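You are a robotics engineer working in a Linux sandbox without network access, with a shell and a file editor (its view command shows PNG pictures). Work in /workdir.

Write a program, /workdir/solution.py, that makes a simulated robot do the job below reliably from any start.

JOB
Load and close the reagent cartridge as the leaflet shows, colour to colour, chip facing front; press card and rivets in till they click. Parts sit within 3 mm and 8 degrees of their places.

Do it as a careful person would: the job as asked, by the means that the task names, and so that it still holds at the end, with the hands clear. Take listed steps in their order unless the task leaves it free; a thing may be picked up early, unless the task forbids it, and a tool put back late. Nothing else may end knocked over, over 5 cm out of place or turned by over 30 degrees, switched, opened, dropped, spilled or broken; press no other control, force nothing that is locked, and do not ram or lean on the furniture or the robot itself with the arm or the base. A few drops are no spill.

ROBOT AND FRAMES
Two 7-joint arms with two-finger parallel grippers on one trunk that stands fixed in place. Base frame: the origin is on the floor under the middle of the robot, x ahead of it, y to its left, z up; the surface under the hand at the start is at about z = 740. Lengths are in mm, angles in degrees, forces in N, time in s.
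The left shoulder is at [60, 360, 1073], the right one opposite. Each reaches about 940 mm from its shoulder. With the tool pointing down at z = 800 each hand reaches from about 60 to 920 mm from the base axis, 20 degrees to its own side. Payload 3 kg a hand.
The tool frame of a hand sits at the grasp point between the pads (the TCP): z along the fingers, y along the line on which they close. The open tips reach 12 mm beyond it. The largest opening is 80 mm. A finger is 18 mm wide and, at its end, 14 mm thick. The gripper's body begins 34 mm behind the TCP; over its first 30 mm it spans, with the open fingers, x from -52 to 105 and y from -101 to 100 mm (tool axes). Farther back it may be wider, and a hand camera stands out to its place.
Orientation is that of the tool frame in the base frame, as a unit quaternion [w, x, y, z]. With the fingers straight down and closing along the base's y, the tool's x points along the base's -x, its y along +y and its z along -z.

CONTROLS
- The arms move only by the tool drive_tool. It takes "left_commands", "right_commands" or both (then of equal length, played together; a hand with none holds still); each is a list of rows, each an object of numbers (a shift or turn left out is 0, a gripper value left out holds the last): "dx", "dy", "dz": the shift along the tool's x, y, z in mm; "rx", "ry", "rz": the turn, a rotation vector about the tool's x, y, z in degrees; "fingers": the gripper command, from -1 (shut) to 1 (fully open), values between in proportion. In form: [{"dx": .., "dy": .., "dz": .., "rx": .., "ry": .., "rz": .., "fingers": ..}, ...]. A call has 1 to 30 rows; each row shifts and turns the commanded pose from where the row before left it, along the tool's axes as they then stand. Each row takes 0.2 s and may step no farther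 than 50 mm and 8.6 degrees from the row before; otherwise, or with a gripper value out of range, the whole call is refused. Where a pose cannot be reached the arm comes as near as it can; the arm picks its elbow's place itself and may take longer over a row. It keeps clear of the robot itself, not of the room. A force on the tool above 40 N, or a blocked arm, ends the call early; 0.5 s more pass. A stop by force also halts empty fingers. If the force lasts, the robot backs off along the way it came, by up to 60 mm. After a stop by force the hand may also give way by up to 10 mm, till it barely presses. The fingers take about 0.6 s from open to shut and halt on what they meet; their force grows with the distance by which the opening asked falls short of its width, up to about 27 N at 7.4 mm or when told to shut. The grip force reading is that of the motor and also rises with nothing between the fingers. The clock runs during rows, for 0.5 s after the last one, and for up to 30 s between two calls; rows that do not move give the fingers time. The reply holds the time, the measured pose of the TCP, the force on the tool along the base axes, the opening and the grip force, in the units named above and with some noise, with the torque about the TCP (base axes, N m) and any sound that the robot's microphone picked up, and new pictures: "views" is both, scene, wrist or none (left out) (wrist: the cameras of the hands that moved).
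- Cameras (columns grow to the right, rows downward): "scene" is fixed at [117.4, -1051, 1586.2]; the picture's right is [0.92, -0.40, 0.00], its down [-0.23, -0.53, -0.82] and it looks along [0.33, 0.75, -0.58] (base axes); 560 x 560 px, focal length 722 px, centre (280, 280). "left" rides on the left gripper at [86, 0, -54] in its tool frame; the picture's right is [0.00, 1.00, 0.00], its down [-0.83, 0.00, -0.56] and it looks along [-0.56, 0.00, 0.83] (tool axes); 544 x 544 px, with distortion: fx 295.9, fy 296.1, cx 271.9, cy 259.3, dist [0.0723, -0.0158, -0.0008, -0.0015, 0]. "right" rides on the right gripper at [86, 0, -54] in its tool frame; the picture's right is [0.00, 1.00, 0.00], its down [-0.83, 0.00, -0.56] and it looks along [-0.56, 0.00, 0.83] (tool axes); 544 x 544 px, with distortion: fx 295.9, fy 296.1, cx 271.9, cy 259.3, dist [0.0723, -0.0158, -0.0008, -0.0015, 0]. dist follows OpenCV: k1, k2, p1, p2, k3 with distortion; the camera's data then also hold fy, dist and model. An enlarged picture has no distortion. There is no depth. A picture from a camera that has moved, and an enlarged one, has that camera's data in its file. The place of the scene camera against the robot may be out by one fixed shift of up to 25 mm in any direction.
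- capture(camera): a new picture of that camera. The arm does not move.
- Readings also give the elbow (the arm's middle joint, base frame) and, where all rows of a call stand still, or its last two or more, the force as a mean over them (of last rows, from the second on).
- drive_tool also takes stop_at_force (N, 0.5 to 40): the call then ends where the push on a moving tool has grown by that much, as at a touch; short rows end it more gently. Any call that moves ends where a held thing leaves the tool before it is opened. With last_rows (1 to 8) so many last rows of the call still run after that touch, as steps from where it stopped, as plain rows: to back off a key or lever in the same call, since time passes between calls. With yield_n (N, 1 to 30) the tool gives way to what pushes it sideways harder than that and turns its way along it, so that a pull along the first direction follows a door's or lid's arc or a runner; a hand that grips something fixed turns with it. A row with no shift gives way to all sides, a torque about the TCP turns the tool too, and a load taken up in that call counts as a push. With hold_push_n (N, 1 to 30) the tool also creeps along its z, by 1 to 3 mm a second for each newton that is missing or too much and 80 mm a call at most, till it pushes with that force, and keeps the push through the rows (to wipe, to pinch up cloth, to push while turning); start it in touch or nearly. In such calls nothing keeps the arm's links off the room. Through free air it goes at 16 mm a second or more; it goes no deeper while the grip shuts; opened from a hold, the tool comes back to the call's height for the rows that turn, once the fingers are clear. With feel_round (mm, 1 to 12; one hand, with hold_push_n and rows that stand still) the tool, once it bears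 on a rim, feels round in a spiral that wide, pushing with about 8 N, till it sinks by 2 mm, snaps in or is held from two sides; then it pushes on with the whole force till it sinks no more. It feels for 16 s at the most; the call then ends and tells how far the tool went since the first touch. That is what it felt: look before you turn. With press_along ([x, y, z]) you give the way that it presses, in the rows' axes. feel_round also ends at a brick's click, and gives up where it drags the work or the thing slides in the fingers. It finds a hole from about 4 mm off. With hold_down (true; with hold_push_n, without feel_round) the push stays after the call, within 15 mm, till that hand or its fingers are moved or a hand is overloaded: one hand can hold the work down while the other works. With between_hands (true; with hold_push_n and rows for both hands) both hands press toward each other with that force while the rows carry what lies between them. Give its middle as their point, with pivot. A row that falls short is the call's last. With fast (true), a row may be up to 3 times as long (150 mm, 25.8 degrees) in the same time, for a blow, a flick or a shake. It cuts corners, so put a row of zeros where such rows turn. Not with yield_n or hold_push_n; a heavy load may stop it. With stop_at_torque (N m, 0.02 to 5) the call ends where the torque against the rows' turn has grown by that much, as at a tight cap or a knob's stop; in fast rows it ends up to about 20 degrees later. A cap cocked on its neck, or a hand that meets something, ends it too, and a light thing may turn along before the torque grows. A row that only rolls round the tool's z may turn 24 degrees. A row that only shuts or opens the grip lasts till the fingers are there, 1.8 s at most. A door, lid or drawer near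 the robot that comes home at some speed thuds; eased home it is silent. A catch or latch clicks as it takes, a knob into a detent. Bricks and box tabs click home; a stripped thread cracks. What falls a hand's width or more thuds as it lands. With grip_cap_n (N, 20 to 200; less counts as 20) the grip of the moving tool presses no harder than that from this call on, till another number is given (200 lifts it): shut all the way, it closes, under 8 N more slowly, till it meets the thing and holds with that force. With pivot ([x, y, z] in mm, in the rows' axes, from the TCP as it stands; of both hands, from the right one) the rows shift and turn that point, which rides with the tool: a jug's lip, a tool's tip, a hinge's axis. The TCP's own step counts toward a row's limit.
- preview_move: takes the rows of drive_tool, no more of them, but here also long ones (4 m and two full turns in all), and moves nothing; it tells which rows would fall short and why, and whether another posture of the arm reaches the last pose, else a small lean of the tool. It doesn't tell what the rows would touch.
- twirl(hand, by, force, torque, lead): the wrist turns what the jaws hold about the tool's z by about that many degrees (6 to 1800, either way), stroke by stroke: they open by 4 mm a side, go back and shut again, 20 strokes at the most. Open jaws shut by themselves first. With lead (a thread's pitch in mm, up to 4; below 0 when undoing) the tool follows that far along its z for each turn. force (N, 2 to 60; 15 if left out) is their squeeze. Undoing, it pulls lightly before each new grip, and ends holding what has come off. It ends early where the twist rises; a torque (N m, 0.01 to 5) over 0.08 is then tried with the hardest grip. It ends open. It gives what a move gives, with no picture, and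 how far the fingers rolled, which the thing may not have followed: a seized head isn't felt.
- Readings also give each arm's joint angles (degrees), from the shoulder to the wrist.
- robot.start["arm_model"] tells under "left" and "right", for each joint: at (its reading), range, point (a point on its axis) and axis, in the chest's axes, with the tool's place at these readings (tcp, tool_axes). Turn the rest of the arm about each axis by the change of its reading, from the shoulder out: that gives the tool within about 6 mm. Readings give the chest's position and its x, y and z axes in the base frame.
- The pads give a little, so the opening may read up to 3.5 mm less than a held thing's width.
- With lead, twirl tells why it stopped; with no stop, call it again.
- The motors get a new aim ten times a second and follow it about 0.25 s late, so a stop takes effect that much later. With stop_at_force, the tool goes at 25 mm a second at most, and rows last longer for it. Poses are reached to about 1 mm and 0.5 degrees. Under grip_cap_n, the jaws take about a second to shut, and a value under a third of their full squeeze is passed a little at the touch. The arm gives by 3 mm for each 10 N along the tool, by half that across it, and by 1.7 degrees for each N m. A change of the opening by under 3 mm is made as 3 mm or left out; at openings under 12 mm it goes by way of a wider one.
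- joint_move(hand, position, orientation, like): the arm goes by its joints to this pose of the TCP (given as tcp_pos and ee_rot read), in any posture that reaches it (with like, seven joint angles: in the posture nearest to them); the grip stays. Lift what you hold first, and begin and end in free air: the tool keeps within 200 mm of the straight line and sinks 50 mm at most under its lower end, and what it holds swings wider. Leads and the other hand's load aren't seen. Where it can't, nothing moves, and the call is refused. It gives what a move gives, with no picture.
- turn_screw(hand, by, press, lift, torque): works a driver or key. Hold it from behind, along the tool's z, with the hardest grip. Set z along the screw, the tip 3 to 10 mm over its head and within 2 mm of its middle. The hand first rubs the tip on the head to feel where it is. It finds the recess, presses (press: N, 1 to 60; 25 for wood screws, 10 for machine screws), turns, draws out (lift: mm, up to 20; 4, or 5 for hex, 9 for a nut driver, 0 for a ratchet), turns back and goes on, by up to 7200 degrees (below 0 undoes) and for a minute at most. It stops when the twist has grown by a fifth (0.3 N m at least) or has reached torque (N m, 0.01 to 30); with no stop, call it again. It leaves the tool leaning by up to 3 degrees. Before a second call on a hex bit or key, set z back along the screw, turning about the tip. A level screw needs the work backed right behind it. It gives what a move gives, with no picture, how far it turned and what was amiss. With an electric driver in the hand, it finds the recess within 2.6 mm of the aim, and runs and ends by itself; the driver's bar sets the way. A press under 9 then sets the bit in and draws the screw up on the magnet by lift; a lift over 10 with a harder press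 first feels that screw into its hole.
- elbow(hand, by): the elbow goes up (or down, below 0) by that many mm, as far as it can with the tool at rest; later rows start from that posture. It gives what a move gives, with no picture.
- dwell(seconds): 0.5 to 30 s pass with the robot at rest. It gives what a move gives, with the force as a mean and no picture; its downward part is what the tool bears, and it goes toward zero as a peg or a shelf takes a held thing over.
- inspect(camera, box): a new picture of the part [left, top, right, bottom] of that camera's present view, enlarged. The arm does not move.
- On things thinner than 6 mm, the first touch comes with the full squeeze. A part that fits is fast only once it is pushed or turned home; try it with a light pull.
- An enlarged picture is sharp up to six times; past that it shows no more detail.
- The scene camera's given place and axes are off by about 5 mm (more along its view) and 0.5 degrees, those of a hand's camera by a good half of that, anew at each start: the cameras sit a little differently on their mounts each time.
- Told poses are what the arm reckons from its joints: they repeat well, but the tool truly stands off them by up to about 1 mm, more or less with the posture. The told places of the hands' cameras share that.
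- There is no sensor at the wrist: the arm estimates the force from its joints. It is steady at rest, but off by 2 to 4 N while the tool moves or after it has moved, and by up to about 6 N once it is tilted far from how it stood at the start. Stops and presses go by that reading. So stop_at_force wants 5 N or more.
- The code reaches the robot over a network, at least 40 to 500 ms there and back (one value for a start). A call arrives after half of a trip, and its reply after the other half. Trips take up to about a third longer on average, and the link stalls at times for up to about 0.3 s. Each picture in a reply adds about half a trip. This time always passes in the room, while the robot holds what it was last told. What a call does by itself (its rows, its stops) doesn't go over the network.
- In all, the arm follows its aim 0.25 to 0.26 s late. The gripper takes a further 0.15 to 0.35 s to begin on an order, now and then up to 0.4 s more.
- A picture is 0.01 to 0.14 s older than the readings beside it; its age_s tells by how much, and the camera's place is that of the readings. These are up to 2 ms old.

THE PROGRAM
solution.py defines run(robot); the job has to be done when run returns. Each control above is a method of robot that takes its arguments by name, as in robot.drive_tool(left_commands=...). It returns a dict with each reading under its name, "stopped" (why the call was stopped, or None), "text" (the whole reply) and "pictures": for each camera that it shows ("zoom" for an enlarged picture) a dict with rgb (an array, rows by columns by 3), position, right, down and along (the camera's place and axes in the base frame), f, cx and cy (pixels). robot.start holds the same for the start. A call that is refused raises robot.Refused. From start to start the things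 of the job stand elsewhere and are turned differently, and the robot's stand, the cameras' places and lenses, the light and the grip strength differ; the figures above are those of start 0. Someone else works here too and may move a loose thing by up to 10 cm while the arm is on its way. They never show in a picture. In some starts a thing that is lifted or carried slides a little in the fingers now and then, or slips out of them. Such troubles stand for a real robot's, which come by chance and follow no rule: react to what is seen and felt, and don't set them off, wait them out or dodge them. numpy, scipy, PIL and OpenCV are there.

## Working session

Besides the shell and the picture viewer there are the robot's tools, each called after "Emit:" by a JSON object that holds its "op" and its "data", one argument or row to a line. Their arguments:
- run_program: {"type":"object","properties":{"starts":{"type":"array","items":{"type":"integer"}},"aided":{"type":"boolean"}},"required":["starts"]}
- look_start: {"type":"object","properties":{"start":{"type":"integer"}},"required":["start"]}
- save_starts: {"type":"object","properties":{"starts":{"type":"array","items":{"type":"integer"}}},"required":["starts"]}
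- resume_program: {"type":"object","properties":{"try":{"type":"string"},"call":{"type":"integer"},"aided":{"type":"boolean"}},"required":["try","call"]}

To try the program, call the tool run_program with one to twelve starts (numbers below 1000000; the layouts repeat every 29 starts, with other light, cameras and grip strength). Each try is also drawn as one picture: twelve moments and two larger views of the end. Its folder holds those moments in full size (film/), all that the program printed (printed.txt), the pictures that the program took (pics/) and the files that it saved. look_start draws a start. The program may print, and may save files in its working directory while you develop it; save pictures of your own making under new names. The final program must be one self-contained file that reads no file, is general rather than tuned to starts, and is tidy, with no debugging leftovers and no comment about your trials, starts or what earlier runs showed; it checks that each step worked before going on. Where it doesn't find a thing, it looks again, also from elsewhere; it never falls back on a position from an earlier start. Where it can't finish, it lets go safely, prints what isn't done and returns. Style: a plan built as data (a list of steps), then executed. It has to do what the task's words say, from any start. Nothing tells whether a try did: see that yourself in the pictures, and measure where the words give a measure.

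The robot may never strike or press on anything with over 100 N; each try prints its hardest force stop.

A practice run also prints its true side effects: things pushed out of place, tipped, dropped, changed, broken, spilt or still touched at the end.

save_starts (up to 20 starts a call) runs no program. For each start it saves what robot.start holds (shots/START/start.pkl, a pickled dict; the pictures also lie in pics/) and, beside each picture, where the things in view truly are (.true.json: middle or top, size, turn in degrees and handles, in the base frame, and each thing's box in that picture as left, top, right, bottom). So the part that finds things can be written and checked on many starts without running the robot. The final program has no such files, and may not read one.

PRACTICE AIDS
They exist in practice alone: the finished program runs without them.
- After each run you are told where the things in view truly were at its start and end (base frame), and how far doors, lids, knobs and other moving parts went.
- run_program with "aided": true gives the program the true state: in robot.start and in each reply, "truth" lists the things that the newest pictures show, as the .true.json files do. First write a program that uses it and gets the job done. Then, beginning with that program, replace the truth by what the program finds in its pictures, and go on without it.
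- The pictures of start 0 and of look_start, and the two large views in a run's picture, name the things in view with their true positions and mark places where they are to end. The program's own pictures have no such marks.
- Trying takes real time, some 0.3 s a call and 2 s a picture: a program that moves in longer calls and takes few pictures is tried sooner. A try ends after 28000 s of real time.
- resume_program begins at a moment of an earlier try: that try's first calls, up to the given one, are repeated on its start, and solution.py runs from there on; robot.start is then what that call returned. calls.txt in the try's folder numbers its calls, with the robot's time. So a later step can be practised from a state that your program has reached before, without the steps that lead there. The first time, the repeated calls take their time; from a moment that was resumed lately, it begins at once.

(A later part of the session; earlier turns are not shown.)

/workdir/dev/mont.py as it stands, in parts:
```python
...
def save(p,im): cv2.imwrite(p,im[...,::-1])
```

View /workdir/tmp/ends_a.png

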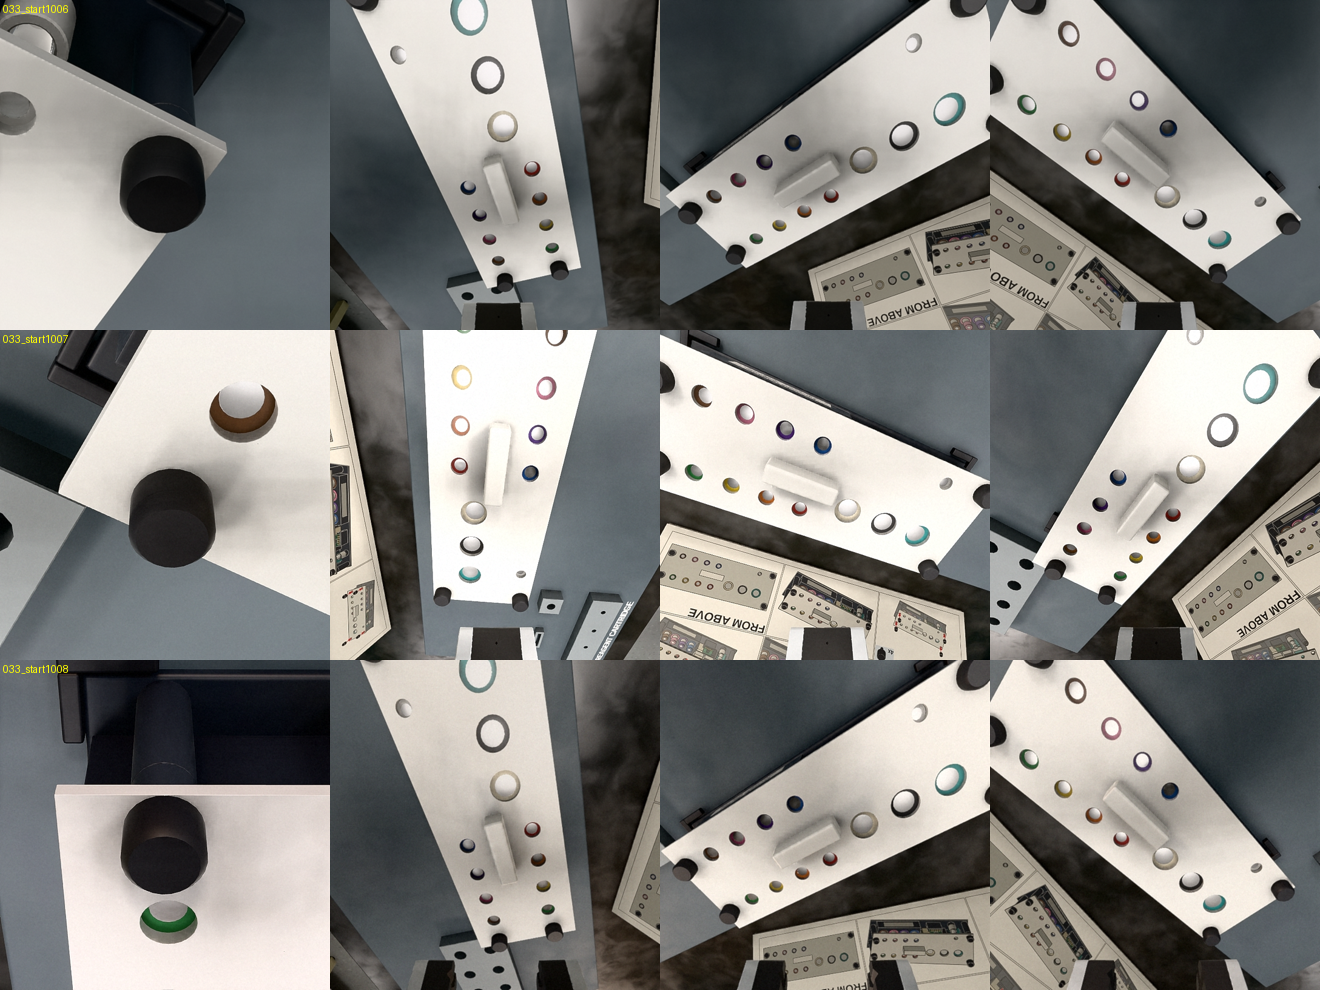

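View /workdir/tmp/ends_b.png

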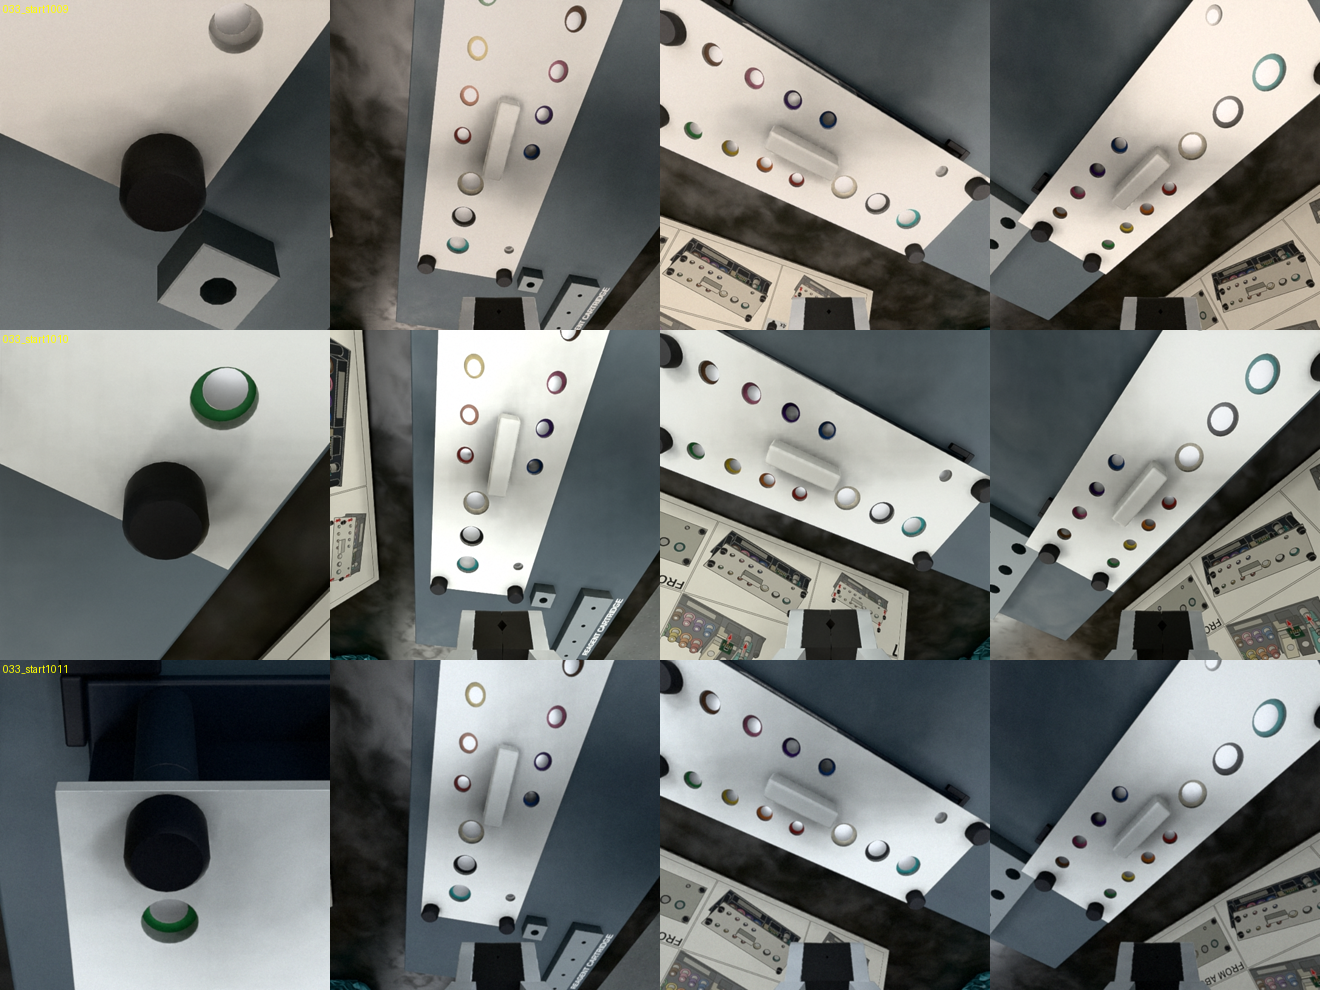

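```bash
cd /workdir && ls runs/033_start1010/pics | grep png | sort -n | tail -70 | tr '\n' ' '; echo; awk '$2>800' runs/033_start1010/calls.txt | awk '{printf "%s:%s:%s ", $1,$2,substr($4,1,3)}' | fold -w 200
```

```text
278_zoom.png 284_zoom.png 291_zoom.png 294_zoom.png 300_zoom.png 307_zoom.png 310_zoom.png 316_zoom.png 322_zoom.png 327_zoom.png 333_zoom.png 341_zoom.png 345_zoom.png 351_zoom.png 357_zoom.png 360_zoom.png 363_zoom.png 365_zoom.png 368_zoom.png 374_zoom.png 383_zoom.png 386_zoom.png 392_zoom.png 400_zoom.png 404_zoom.png 411_zoom.png 416_zoom.png 420_zoom.png 428_zoom.png 436_zoom.png 440_zoom.png 448_zoom.png 454_zoom.png 461_zoom.png 467_zoom.png 470_zoom.png 478_zoom.png 481_zoom.png 487_zoom.png 491_zoom.png 494_zoom.png 500_zoom.png 502_zoom.png 506_zoom.png 511_zoom.png 513_zoom.png 517_zoom.png 522_zoom.png 524_zoom.png 528_zoom.png 533_zoom.png 535_zoom.png 539_zoom.png 544_zoom.png 546_zoom.png 549_zoom.png 554_zoom.png 556_zoom.png 560_zoom.png 567_zoom.png 575_zoom.png 577_zoom.png 584_zoom.png 592_zoom.png 600_zoom.png 603_zoom.png 611_zoom.png 613_zoom.png 615_zoom.png 617_zoom.png 
380:804.7:dri 381:809.6:dri 382:809.7:ins 383:810.9:dri 384:813.0:dri 385:814.4:dri 386:819.7:dri 387:821.2:dri 388:822.2:dri 389:823.0:dri 390:823.1:ins 391:824.7:dri 392:831.3:dri 393:832.1:dri 394:
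832.2:ins 395:833.2:dri 396:835.1:dri 397:836.9:dri 398:838.7:dri 399:839.8:dri 400:840.5:dri 401:841.3:dri 402:841.4:ins 403:842.9:dri 404:848.6:dri 405:855.2:dri 406:857.4:dri 407:857.5:ins 408:858.
3:dri 409:861.7:dri 410:863.0:dri 411:864.0:dri 412:871.5:dri 413:874.2:dri 414:874.3:ins 415:876.1:dri 416:878.2:dri 417:879.7:dri 418:880.7:dri 419:881.5:dri 420:881.5:ins 421:883.0:dri 422:886.6:dr
i 423:886.7:ins 424:887.6:dri 425:889.4:dri 426:891.2:dri 427:892.1:dri 428:892.9:dri 429:893.7:dri 430:893.7:ins 431:899.0:dri 432:902.6:dri 433:902.7:ins 434:907.6:dri 435:908.4:dri 436:911.1:dri 43
7:912.1:dri 438:916.9:dri 439:917.0:ins 440:918.1:dri 441:920.4:joi 442:925.1:dri 443:925.1:ins 444:931.2:dri 445:934.4:dri 446:934.5:ins 447:935.3:dri 448:938.3:dri 449:939.3:dri 450:942.8:dri 451:94
2.8:ins 452:947.5:dri 453:947.6:ins 454:957.1:dri 455:963.8:dri 456:966.0:dri 457:966.1:ins 458:966.9:dri 459:970.0:dri 460:970.9:dri 461:976.4:dri 462:976.5:ins 463:981.1:dri 464:981.2:ins 465:990.5:
dri 466:993.9:dri 467:994.0:ins 468:994.8:dri 469:998.0:dri 470:999.0:dri 471:1002.4:dri 472:1002.5:ins 473:1007.2:dri 474:1007.2:ins 475:1017.5:dri 476:1024.1:dri 477:1029.6:dri 478:1029.6:ins 479:10
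30.5:dri 480:1033.5:dri 481:1034.4:dri 482:1037.7:dri 483:1037.8:ins 484:1042.5:dri 485:1042.5:ins 486:1052.0:dri 487:1054.4:dri 488:1054.4:ins 489:1055.3:dri 490:1058.3:dri 491:1059.3:dri 492:1064.8:
dri 493:1064.8:ins 494:1069.5:dri 495:1069.6:ins 496:1079.9:dri 497:1086.0:dri 498:1086.0:ins 499:1086.9:dri 500:1090.2:dri 501:1091.1:dri 502:1094.4:dri 503:1094.4:ins 504:1099.1:dri 505:1099.2:ins 5
06:1108.8:dri 507:1111.3:dri 508:1111.3:ins 509:1112.2:dri 510:1115.5:dri 511:1117.3:dri 512:1118.2:dri 513:1124.9:dri 514:1125.7:dri 515:1125.7:ins 516:1126.8:dri 517:1128.7:dri 518:1130.2:dri 519:11
31.1:dri 520:1132.1:dri 521:1134.7:joi 522:1137.7:dri 523:1137.8:ins 524:1142.5:dri 525:1142.6:ins 526:1145.4:dri 527:1151.2:dri 528:1152.0:dri 529:1154.2:joi 530:1160.8:dri 531:1165.0:dri 532:1165.0:
ins 533:1165.9:dri 534:1169.2:dri 535:1170.6:dri 536:1171.6:dri 537:1178.2:dri 538:1184.2:dri 539:1184.3:ins 540:1185.3:dri 541:1187.5:dri 542:1188.9:dri 543:1192.8:dri 544:1194.0:dri 545:1194.9:dri 5
46:1195.7:dri 547:1195.8:ins 548:1197.4:dri 549:1201.6:dri 550:1201.7:ins 551:1202.7:dri 552:1204.4:dri 553:1206.2:dri 554:1208.0:dri 555:1208.9:dri 556:1209.7:dri 557:1210.5:dri 558:1210.5:ins 559:12
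16.7:dri 560:1216.7:ins 561:1220.6:dri 562:1220.7:ins 563:1224.5:dri 564:1224.6:ins 565:1230.7:dri 
```

```bash
cd /workdir && cat > dev/sheet2.py <<'EOF'
import sys,glob,os,json
from PIL import Image, ImageDraw
out,run=sys.argv[1:3]; ns=sys.argv[3:]
S=330; C=4
im=Image.new("RGB",(S*C,S*((len(ns)+C-1)//C)))
for i,n in enumerate(ns):
    f=glob.glob(f"runs/{run}/pics/{n}_*.png")[0]
    p=Image.open(f).convert("RGB"); p.thumbnail((S,S))
    im.paste(p,(i%C*S,i//C*S))
    ImageDraw.Draw(im).text((i%C*S+3,i//C*S+3),n,fill=(255,255,0))
im.save(out)
EOF
python3 dev/sheet2.py tmp/s.png 033_start1010 487 491 494 500 502 506 511 513 517 528 539 549 554 556 560 567; cat runs/033_start1010/pics/494_zoom.json; sed -n 325,405p solution.py
```

```text
{"position": [414.2, 66.0, 881.7], "right": [-0.822, 0.5693, -0.0012], "down": [0.4692, 0.6787, 0.5648], "along": [0.3224, 0.4638, -0.8252], "f": 1223.7, "cx": 246.7, "cy": 203.3, "age_s": 0.113}             [stroke((x, -1.5, 35.8), (x, 1.5, 35.8), (x / 50, 0, 0), 4) for x in (-14.7, 14.7)])
CHIP_AND_PADS = [*itertools.product((-3, 0, 3), [-2], (25.5, 27.5, 29.5)), *[(x, -2, 14.5) for x in range(-10, 11, 5)]]
RIVET = Shape([turned([(1.8, 0), (3, 3), (3, 13)], "dark"), turned([(8.4, 13), (8.4, 23), (7, 25)], "dark")],
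              [ring(0, 0, 25, 7)], spacing=1.2)
COVER = Shape([block((-130, 130), (-50, 50), (0, 4), "light"), block((-7.5, 44.5), (-7, 7), (4, 24))],
              [*[ring(*well, 4, 6.5, hole=True) for well in WELLS.values()],
               *[ring(*bay, 4, 11, hole=True) for bay in BAYS.values()],
               *[ring(*post, 4, 5.8, hole=True) for post in POSTS.values()],
               ring(*SOCKET, 4, 5, hole=True)], spacing=6)

# The hand, in tool axes. A finger is given from its pad's face outward.
FINGER = [block((-9, 9), (0, 14), (-6, 12)), block((-9, 9), (8, 18), (-12, -6)),
          block((-10, 10), (8, 22), (-18, -12)), block((-11, 11), (4, 25), (-34, -18))]
PALM = [block((-18, 18), (-101, 101), (-50, -34)), block((-26, 26), (-101, 101), (-110, -50)),
        block((-52, -26), (-16, 16), (-82, -45)), block((26, 87), (-13, 13), (-100, -70)),
        block((-12, 14), (-13, 13), (-30, 0)).at(shift(85, 0, -57) @ turn("y", -34)),
        turned([(46, -295), (46, -110)]), block((-30, 30), (-100, 100), (-165, -110))]
PAD = Shape([], [stroke((8.8, 9.3, -3), (8.8, 9.3, 8), (1, 0, 0), 12),
                 stroke((8.8, 2, -5.65), (8.8, 8, -5.65), (1, 0, 0)),
                 stroke((-6, 8.2, -5.65), (6, 8.2, -5.65), (0, 0, -1), 12),
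                 stroke((-8.8, 2, -5.65), (-8.8, 7, -5.65), (0, 0, -1))])


def finger_poses(opening):
    return [np.diag([1.0, side, 1, 1]) @ shift(y=opening / 2) for side in (1, -1)]


def fingers(tool, opening):
    """The parts of the hand that its own camera sees."""
    return [solid.at(tool @ matrix) for matrix in finger_poses(opening) for solid in FINGER] + [PALM[0].at(tool)]


# ---------------------------------------------------------------- the parts

@dataclass(eq=False)
class Grip:
    """How the hand sits on a part."""
    tool: np.ndarray     # in the part's axes
    width: float
    penalty: float = 0.0


def grip(width, height, lean=0, out=0.0, across=0.0, skew=0, spin=0, penalty=0.0):
    """The pads' middle at that height and so far off the part's axis, the hand leaning from the axis toward x."""
    middle = turn("z", spin) @ shift(out, across, height)
    return Grip(middle @ turn("y", lean) @ FINGERS_DOWN @ turn("z", skew) @ shift(z=-3), width, penalty)


def low_grip(width, height, lean, depth, **more):
    """A grip from above on a lying part, the fingertips staying just short of that far below its axis."""
    tilt = np.radians(lean)
    return grip(width, height, lean, max(1.5 + 9 * (abs(np.cos(tilt)) + abs(np.sin(tilt))) - depth, 0), **more)


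def round_grips(radius, length, top, side):
    """Grips on the cap of a round part, standing or lying, and clumsier ones that free it from a tight place."""
    width, depths = 2 * radius, ((radius - 0.5, 1.5), (radius - 4, 3))
    along = ((side - 2, 90), (side + 4, 90), (0.6 * length, 90), (side, 70), (side + 2, 100), (side - 5, 110))
    return [grip(width, top), grip(width, top + 3, penalty=1),
            *[grip(width, top + 2, lean, skew=skew, penalty=1.5) for lean in (20, 40) for skew in (0, 180)],
            *[low_grip(width, side, lean, radius - 0.3) for lean in (60, 70)],
            low_grip(width, side, 48, radius - 0.3, skew=180, penalty=0.9),
            *[low_grip(width, height, lean, depth, skew=skew, penalty=penalty)
              for depth, penalty in depths for skew in (0, 180) for height, lean in along],
            *[low_grip(length, length / 2, 90, depth, across=across, skew=skew, penalty=penalty + 0.5)
              for depth, penalty in depths for across in (-4, 0, 4) for skew in (90, -90)],
            grip(width, length - 14, 150, 3.5, penalty=1)]


def tipped(degrees):
    return turn("y", -degrees)


def sweep(axis, *span):
    return [turn(axis, degrees) for degrees in range(*span)]


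UPRIGHT, ON_SIDE, ON_EDGE, ON_HEAD = np.eye(4), tipped(90), turn("x", 90), tipped(180)
END_FOR_END = [UPRIGHT, ON_HEAD]
```

View /workdir/tmp/s.png

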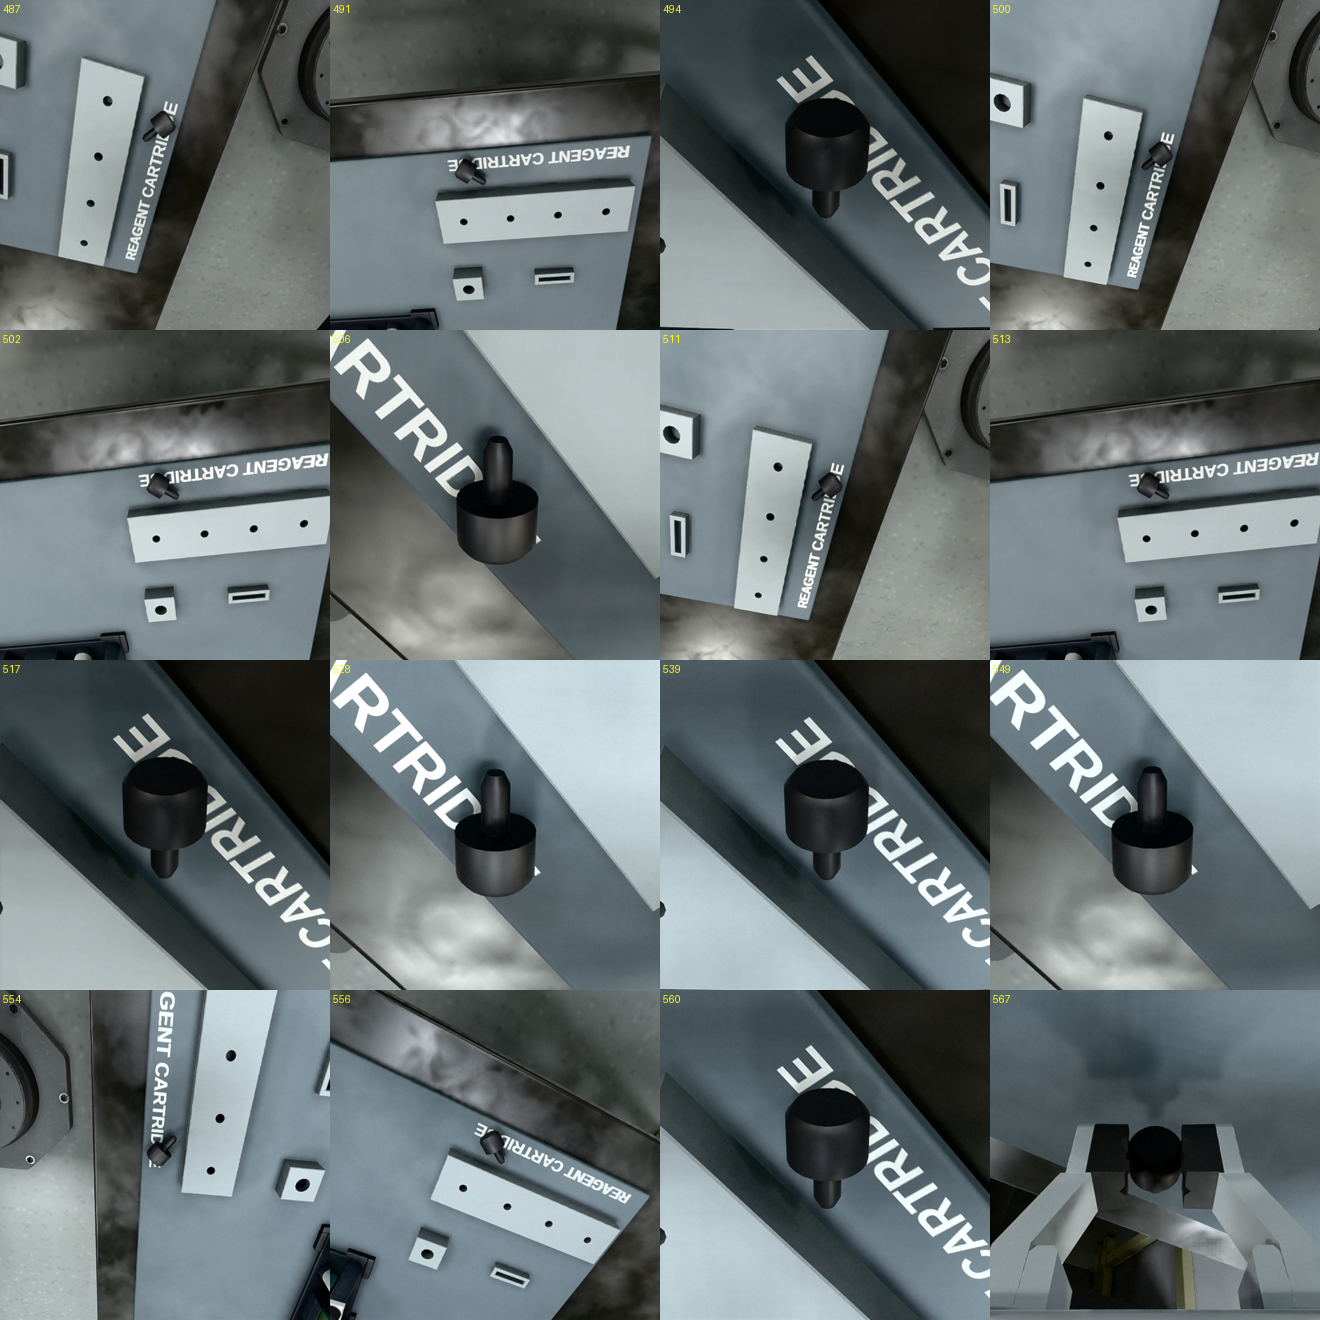

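```bash
cd /workdir && sed -n 262,325p solution.py; sed -n 405,512p solution.py
```

```text
                seen &= (sight * mark.walls).sum(1) < 0
            lines.append(np.c_[mark.points, unit(np.cross(mark.tangents, sight)), np.full(len(sight), -1)][seen])
        lines = np.concatenate(lines)
        lines = lines[~hidden(lines[:, :3] + 0.5 * unit(eye - lines[:, :3]), eye, self.solids)]
        edges = np.concatenate(pieces + [lines[::int(np.ceil((spacing or self.spacing) / self.spacing))]])
        return moved(matrix, edges[:, :3]), edges[:, 3:6] @ matrix[:3, :3].T, edges[:, 6].astype(int)


# ---------------------------------------------------------------- what there is
# Bench axes: from the middle of the cartridge's underside to the right, to the back and up.

TABLE_HEIGHT = 740.0
MAT_THICKNESS = 8.0
WELL_TOP = 35.2
POST_TOP = 64.3
WELLS = {colour: (12 + 28 * column, row)
         for row, colours in ((27, "red orange yellow green"), (-27, "blue purple pink brown"))
         for column, colour in enumerate(colours.split())}
BAYS = {"teal": (-94, 14), "black": (-60, 14), "cream": (-26, 14)}
SOCKET = (-88, -36)
SLOT = (-42, -38)
POSTS = {"front left": (-121, -40), "back left": (-121, 40), "front right": (121, -28), "back right": (121, 28)}
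VIAL_HOLES = [(182 + 42 * column, row) for row in (-96, -54) for column in range(4)]
RIVET_HOLES = [(-185 - 40 * column, -170) for column in range(4)]
TUBE_STAND = (-180, -95)
CARD_STAND = (-265, -95)
RING_COLOURS = {"red": (215, 75, 70), "orange": (230, 140, 80), "yellow": (225, 200, 80), "green": (80, 190, 110),
                "blue": (80, 135, 215), "purple": (155, 110, 210), "pink": (230, 140, 180), "brown": (160, 110, 70)}

BORES = Shape([], [ring(*post, POST_TOP, 3.25) for post in POSTS.values()])
CARTRIDGE = Shape(
    [block((-130, 130), (-50, 50), (0, 4)),
     block((-4, 112), (-47, 47), (0, 35)),
     block((-111, -9), (-22, 45), (0, 35)),
     block((-60, -24), (-43, -33), (0, 32.5)),
     turned([(9, 0), (9, 35)], None, *SOCKET),
     *[turned([(7.5, 0), (7.5, 60)], None, *post) for post in POSTS.values()],
     *[turned([(5.2, 60), (5.2, POST_TOP)], None, *post) for post in POSTS.values()]],
    [*[ring(*well, WELL_TOP, 13) for well in WELLS.values()],
     *BORES.marks, ring(*SOCKET, 35, 5.8, hole=True)])

TABLE = block((-900, 900), (-275, 450), (-40, -MAT_THICKNESS))
MAT = block((-340, 340), (-224, 80), (-MAT_THICKNESS, 0))
PARTITION = block((-900, 900), (420, 450), (0, 450))
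FIXTURES = Shape(
    [block((160, 330), (-118, -32), (0, 20)),
     block((-326, -164), (-191, -149), (0, 17)),
     block((-194, -166), (-109, -81), (0, 16)),
     block((-284, -246), (-101, -89), (0, 10)),
     *[block((u - 16, u + 16), (v - 16, v + 16), (0, 8)) for u in (-121, 121) for v in (-41, 41)],
     block((-620, -400), (130, 330), (-8, 40))],
    [*[ring(*hole, 20, 8.3, hole=True) for hole in VIAL_HOLES],
     *[ring(*hole, 17, 3.25, hole=True) for hole in RIVET_HOLES]])

LEAFLET = Shape([block((-211.5, 211.5), (0, 3), (0, 303), "light").at(turn("x", -30))], spacing=8)

VIAL = Shape([turned([(6, 0), (8, 3), (8, 42)], "light"), turned([(9, 42), (9, 54), (8, 55)], "vivid")],
             [ring(0, 0, 55, 4.5)])
TANK = Shape([block((-14, 14), (-28, 28), (0, 43), "light", 1.5), block((-14, 14), (-28, 28), (43, 55), "any", 1.5)],
             [ring(0, 0, 55, 8)], spacing=3)
TUBE = Shape([turned([(4, 0), (5.5, 2.5), (5.5, 34.5)], "any"), turned([(6.6, 34.5), (6.6, 44), (6, 45)], "light")],
             [ring(0, 0, 45, 3.3)], spacing=1.5)
CARD = Shape([block((-14.9, 14.9), (-2, 2), (0, 36), "green", 0.8)],
             [stroke((x, -1.5, 35.8), (x, 1.5, 35.8), (x / 50, 0, 0), 4) for x in (-14.7, 14.7)])

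@dataclass(eq=False)
class Kind:
    """What parts of one sort share."""
    shape: Shape
    symmetry: int        # the least turn about its own axis, in degrees, that leaves it alike; 0 if it is round
    rests: list          # the attitudes in which it is searched for, the likelier first
    leans: list          # the attitudes in which it may come to lean or stick after a fall
    lookalikes: list     # turns about its middle that leave its outline much the same
    grips: list
    stances: list        # the attitudes in which it may be set down on the way; from a slanting one it topples
    holders: list = ()   # the holes and stands, in bench axes, that hold it upright
    step: int = 2        # how finely pictures are searched for it
    catch: float = 0.0   # how far above its seat the catch begins, if it clicks in


COVERS = Kind(COVER, 360, [UPRIGHT], sweep("x", -48, 49, 8) + sweep("y", -16, 17, 4), [UPRIGHT, turn("z", 180)],
              [*[grip(14, 15, out=4, skew=skew) for skew in (0, 180)],
               *[grip(52, 15, out=18.5, skew=skew, penalty=1) for skew in (90, -90)]], [], step=6)
TANKS = Kind(TANK, 180, [UPRIGHT, ON_SIDE, ON_EDGE], sweep("x", 0, 91, 13) + sweep("y", 12, 91, 13),
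             sweep("x", 0, 360, 90),
             [grip(56, 45), grip(56, 42, 60, 2), grip(56, 42, 70, 2), grip(56, 14, 150, 3, penalty=1),
              *[grip(56, 46, lean, skew=skew, penalty=1.5) for lean in (20, 40) for skew in (0, 180)],
              *[grip(28, 45, out=out, spin=90, penalty=2) for out in (-15, 0, 15)],
              *[grip(28, 45, lean, 10, skew=skew, spin=90, penalty=2.5) for lean in (20, 40) for skew in (0, 180)],
              *[grip(28, height, lean, 21, skew=skew, spin=90, penalty=3)
                for height, lean in ((48, 25), (48, 45), (48, 65), (7, 120), (7, 145)) for skew in (0, 180)],
              *[grip(56, height, lean, 8, skew=skew, penalty=1.5) for skew in (0, 180)
                for height, lean in ((12, 90), (28, 90), (43, 90), (35, 70), (20, 110), (12, 120))],
              *[grip(55, 27.5, 90, 8, across, skew, penalty=2) for across in (-14, 0, 14) for skew in (90, -90)],
              *[grip(28, height, 90, 17, skew=skew, spin=90, penalty=2) for height in (14, 41) for skew in (0, 180)],
              *[grip(28, 42, lean, 16, spin=90) for lean in (60, 70)]],
             [UPRIGHT, ON_SIDE, ON_EDGE, tipped(100)], step=3)
VIALS = Kind(VIAL, 0, [UPRIGHT, tipped(88.5)], sweep("y", 0, 181, 12), END_FOR_END, round_grips(9, 55, 46, 45),
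             [UPRIGHT, tipped(88.5)], [shift(*hole, 2) for hole in VIAL_HOLES])
TUBES = Kind(TUBE, 0, [UPRIGHT, tipped(88.5)], sweep("y", 0, 181, 12), END_FOR_END, round_grips(6.6, 45, 39, 38),
             [UPRIGHT, tipped(88.5)], [shift(*TUBE_STAND, 2)])
CARDS = Kind(CARD, 360, [ON_EDGE, ON_SIDE, UPRIGHT],
             sweep("y", 15, 90, 15) + [lean @ edge for lean in sweep("x", 0, 91, 15) for edge in (UPRIGHT, ON_SIDE)],
             [a @ b for a in sweep("y", 0, 360, 90) for b in (UPRIGHT, turn("z", 180))],
             [*[grip(4, 31, lean, lean / 5, skew=skew, penalty=abs(lean) / 20)
                for lean in (0, 35, -35) for skew in (0, 180)],
              *[grip(4, 5, 180, skew=skew, penalty=1) for skew in (0, 180)],
              *[low_grip(30, height, lean, 2.5, skew=skew, spin=spin, penalty=penalty)
                for height, lean, skew, penalty in ((32, 59, 0, 0), (30, 70, 0, 1), (32, 42, 180, 1),
                                                    (35.5, 42, 180, 2), (4, 121, 180, 2), (4, 132, 0, 2),
                                                    (20, 65, 0, 2), (16, 115, 180, 2))
                for spin in (90, -90)],
              *[low_grip(30 + 6 * (skew % 180 > 0), 18, 90, 2.5, skew=skew, spin=spin, penalty=1.5)
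                for skew in range(0, 360, 90) for spin in (90, -90)],
              *[grip(4, height, lean, out, skew=skew, spin=spin, penalty=2)
                for height, lean, out in ((33, 48, 12), (28, 65, 11), (18, 90, 11), (18, 90, 17))
                for skew in (0, 180) for spin in (0, 180)]],
             [UPRIGHT, ON_EDGE, inv(ON_EDGE), ON_SIDE, inv(ON_SIDE), *(raised(turn("x", -14), 11) @ END_FOR_END)],
             [shift(*CARD_STAND)], catch=4.5)
RIVETS = Kind(RIVET, 0, [ON_SIDE, ON_HEAD, tipped(102)], sweep("y", 0, 181, 18), [UPRIGHT],
              [*round_grips(8.4, 25, 23.5, 22),
               *[low_grip(6, 2.5, 90, 8, skew=skew, penalty=2.5) for skew in (0, 180)]],
              [ON_SIDE, tipped(105)], [shift(*hole, 3.8) for hole in RIVET_HOLES], catch=4)
KINDS = [COVERS, TANKS, VIALS, TUBES, CARDS, RIVETS]

CAP_COLOURS = {"red": (204, 63, 50), "orange": (205, 117, 46), "yellow": (210, 184, 65), "green": (50, 140, 72),
               "blue": (44, 99, 165), "purple": (126, 86, 176), "pink": (227, 142, 167), "brown": (112, 75, 42),
               "teal": (33, 135, 131), "black": (32, 36, 35), "cream": (215, 207, 180)}
CAP_TINTS = {"red": (1.0, 0.28, 0.23), "orange": (1.14, 0.66, 0.23), "yellow": (1.12, 0.98, 0.23),
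             "green": (0.26, 0.76, 0.43), "blue": (0.23, 0.54, 0.94), "purple": (0.57, 0.35, 0.88),
             "pink": (1.1, 0.67, 0.86), "brown": (0.63, 0.42, 0.22)}


@dataclass(eq=False)
class Part:
    """One part: where it belongs (bench axes), and where it is as far as that is known (base axes)."""
    name: str
    kind: Kind
    seat: np.ndarray
    colour: str = None
    pose: np.ndarray = None
    trace: np.ndarray = None     # the pose that it had when it was last lost
    clicked: bool = False
    dragged: int = 0
    mishaps: list = field(default_factory=list)      # the arm and the grip of each move that went wrong

    @property
    def shape(self):
        return self.kind.shape

    @property
    def middle(self):
        return moved(self.pose, self.shape.centre)

    def lose(self):
        if self.pose is not None:
            self.trace, self.pose = self.pose, None


def make_parts():
    return [*[Part(f"{colour} tank", TANKS, shift(*bay, 4.7), colour) for colour, bay in BAYS.items()],
            *[Part(f"{colour} vial", VIALS, shift(*well, 4.7), colour) for colour, well in WELLS.items()],
            Part("chip card", CARDS, shift(*SLOT, 20)),
            Part("library tube", TUBES, shift(*SOCKET, 15)),
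            Part("cover", COVERS, shift(z=61)),
            *[Part(f"{corner} rivet", RIVETS, shift(*post, 52.5)) for corner, post in POSTS.items()]]


# ---------------------------------------------------------------- arms

ROW_KEYS = ("dx", "dy", "dz", "rx", "ry", "rz", "fingers")
GRIP_FORCE = 20.0        # N; the parts are of thin plastic
```

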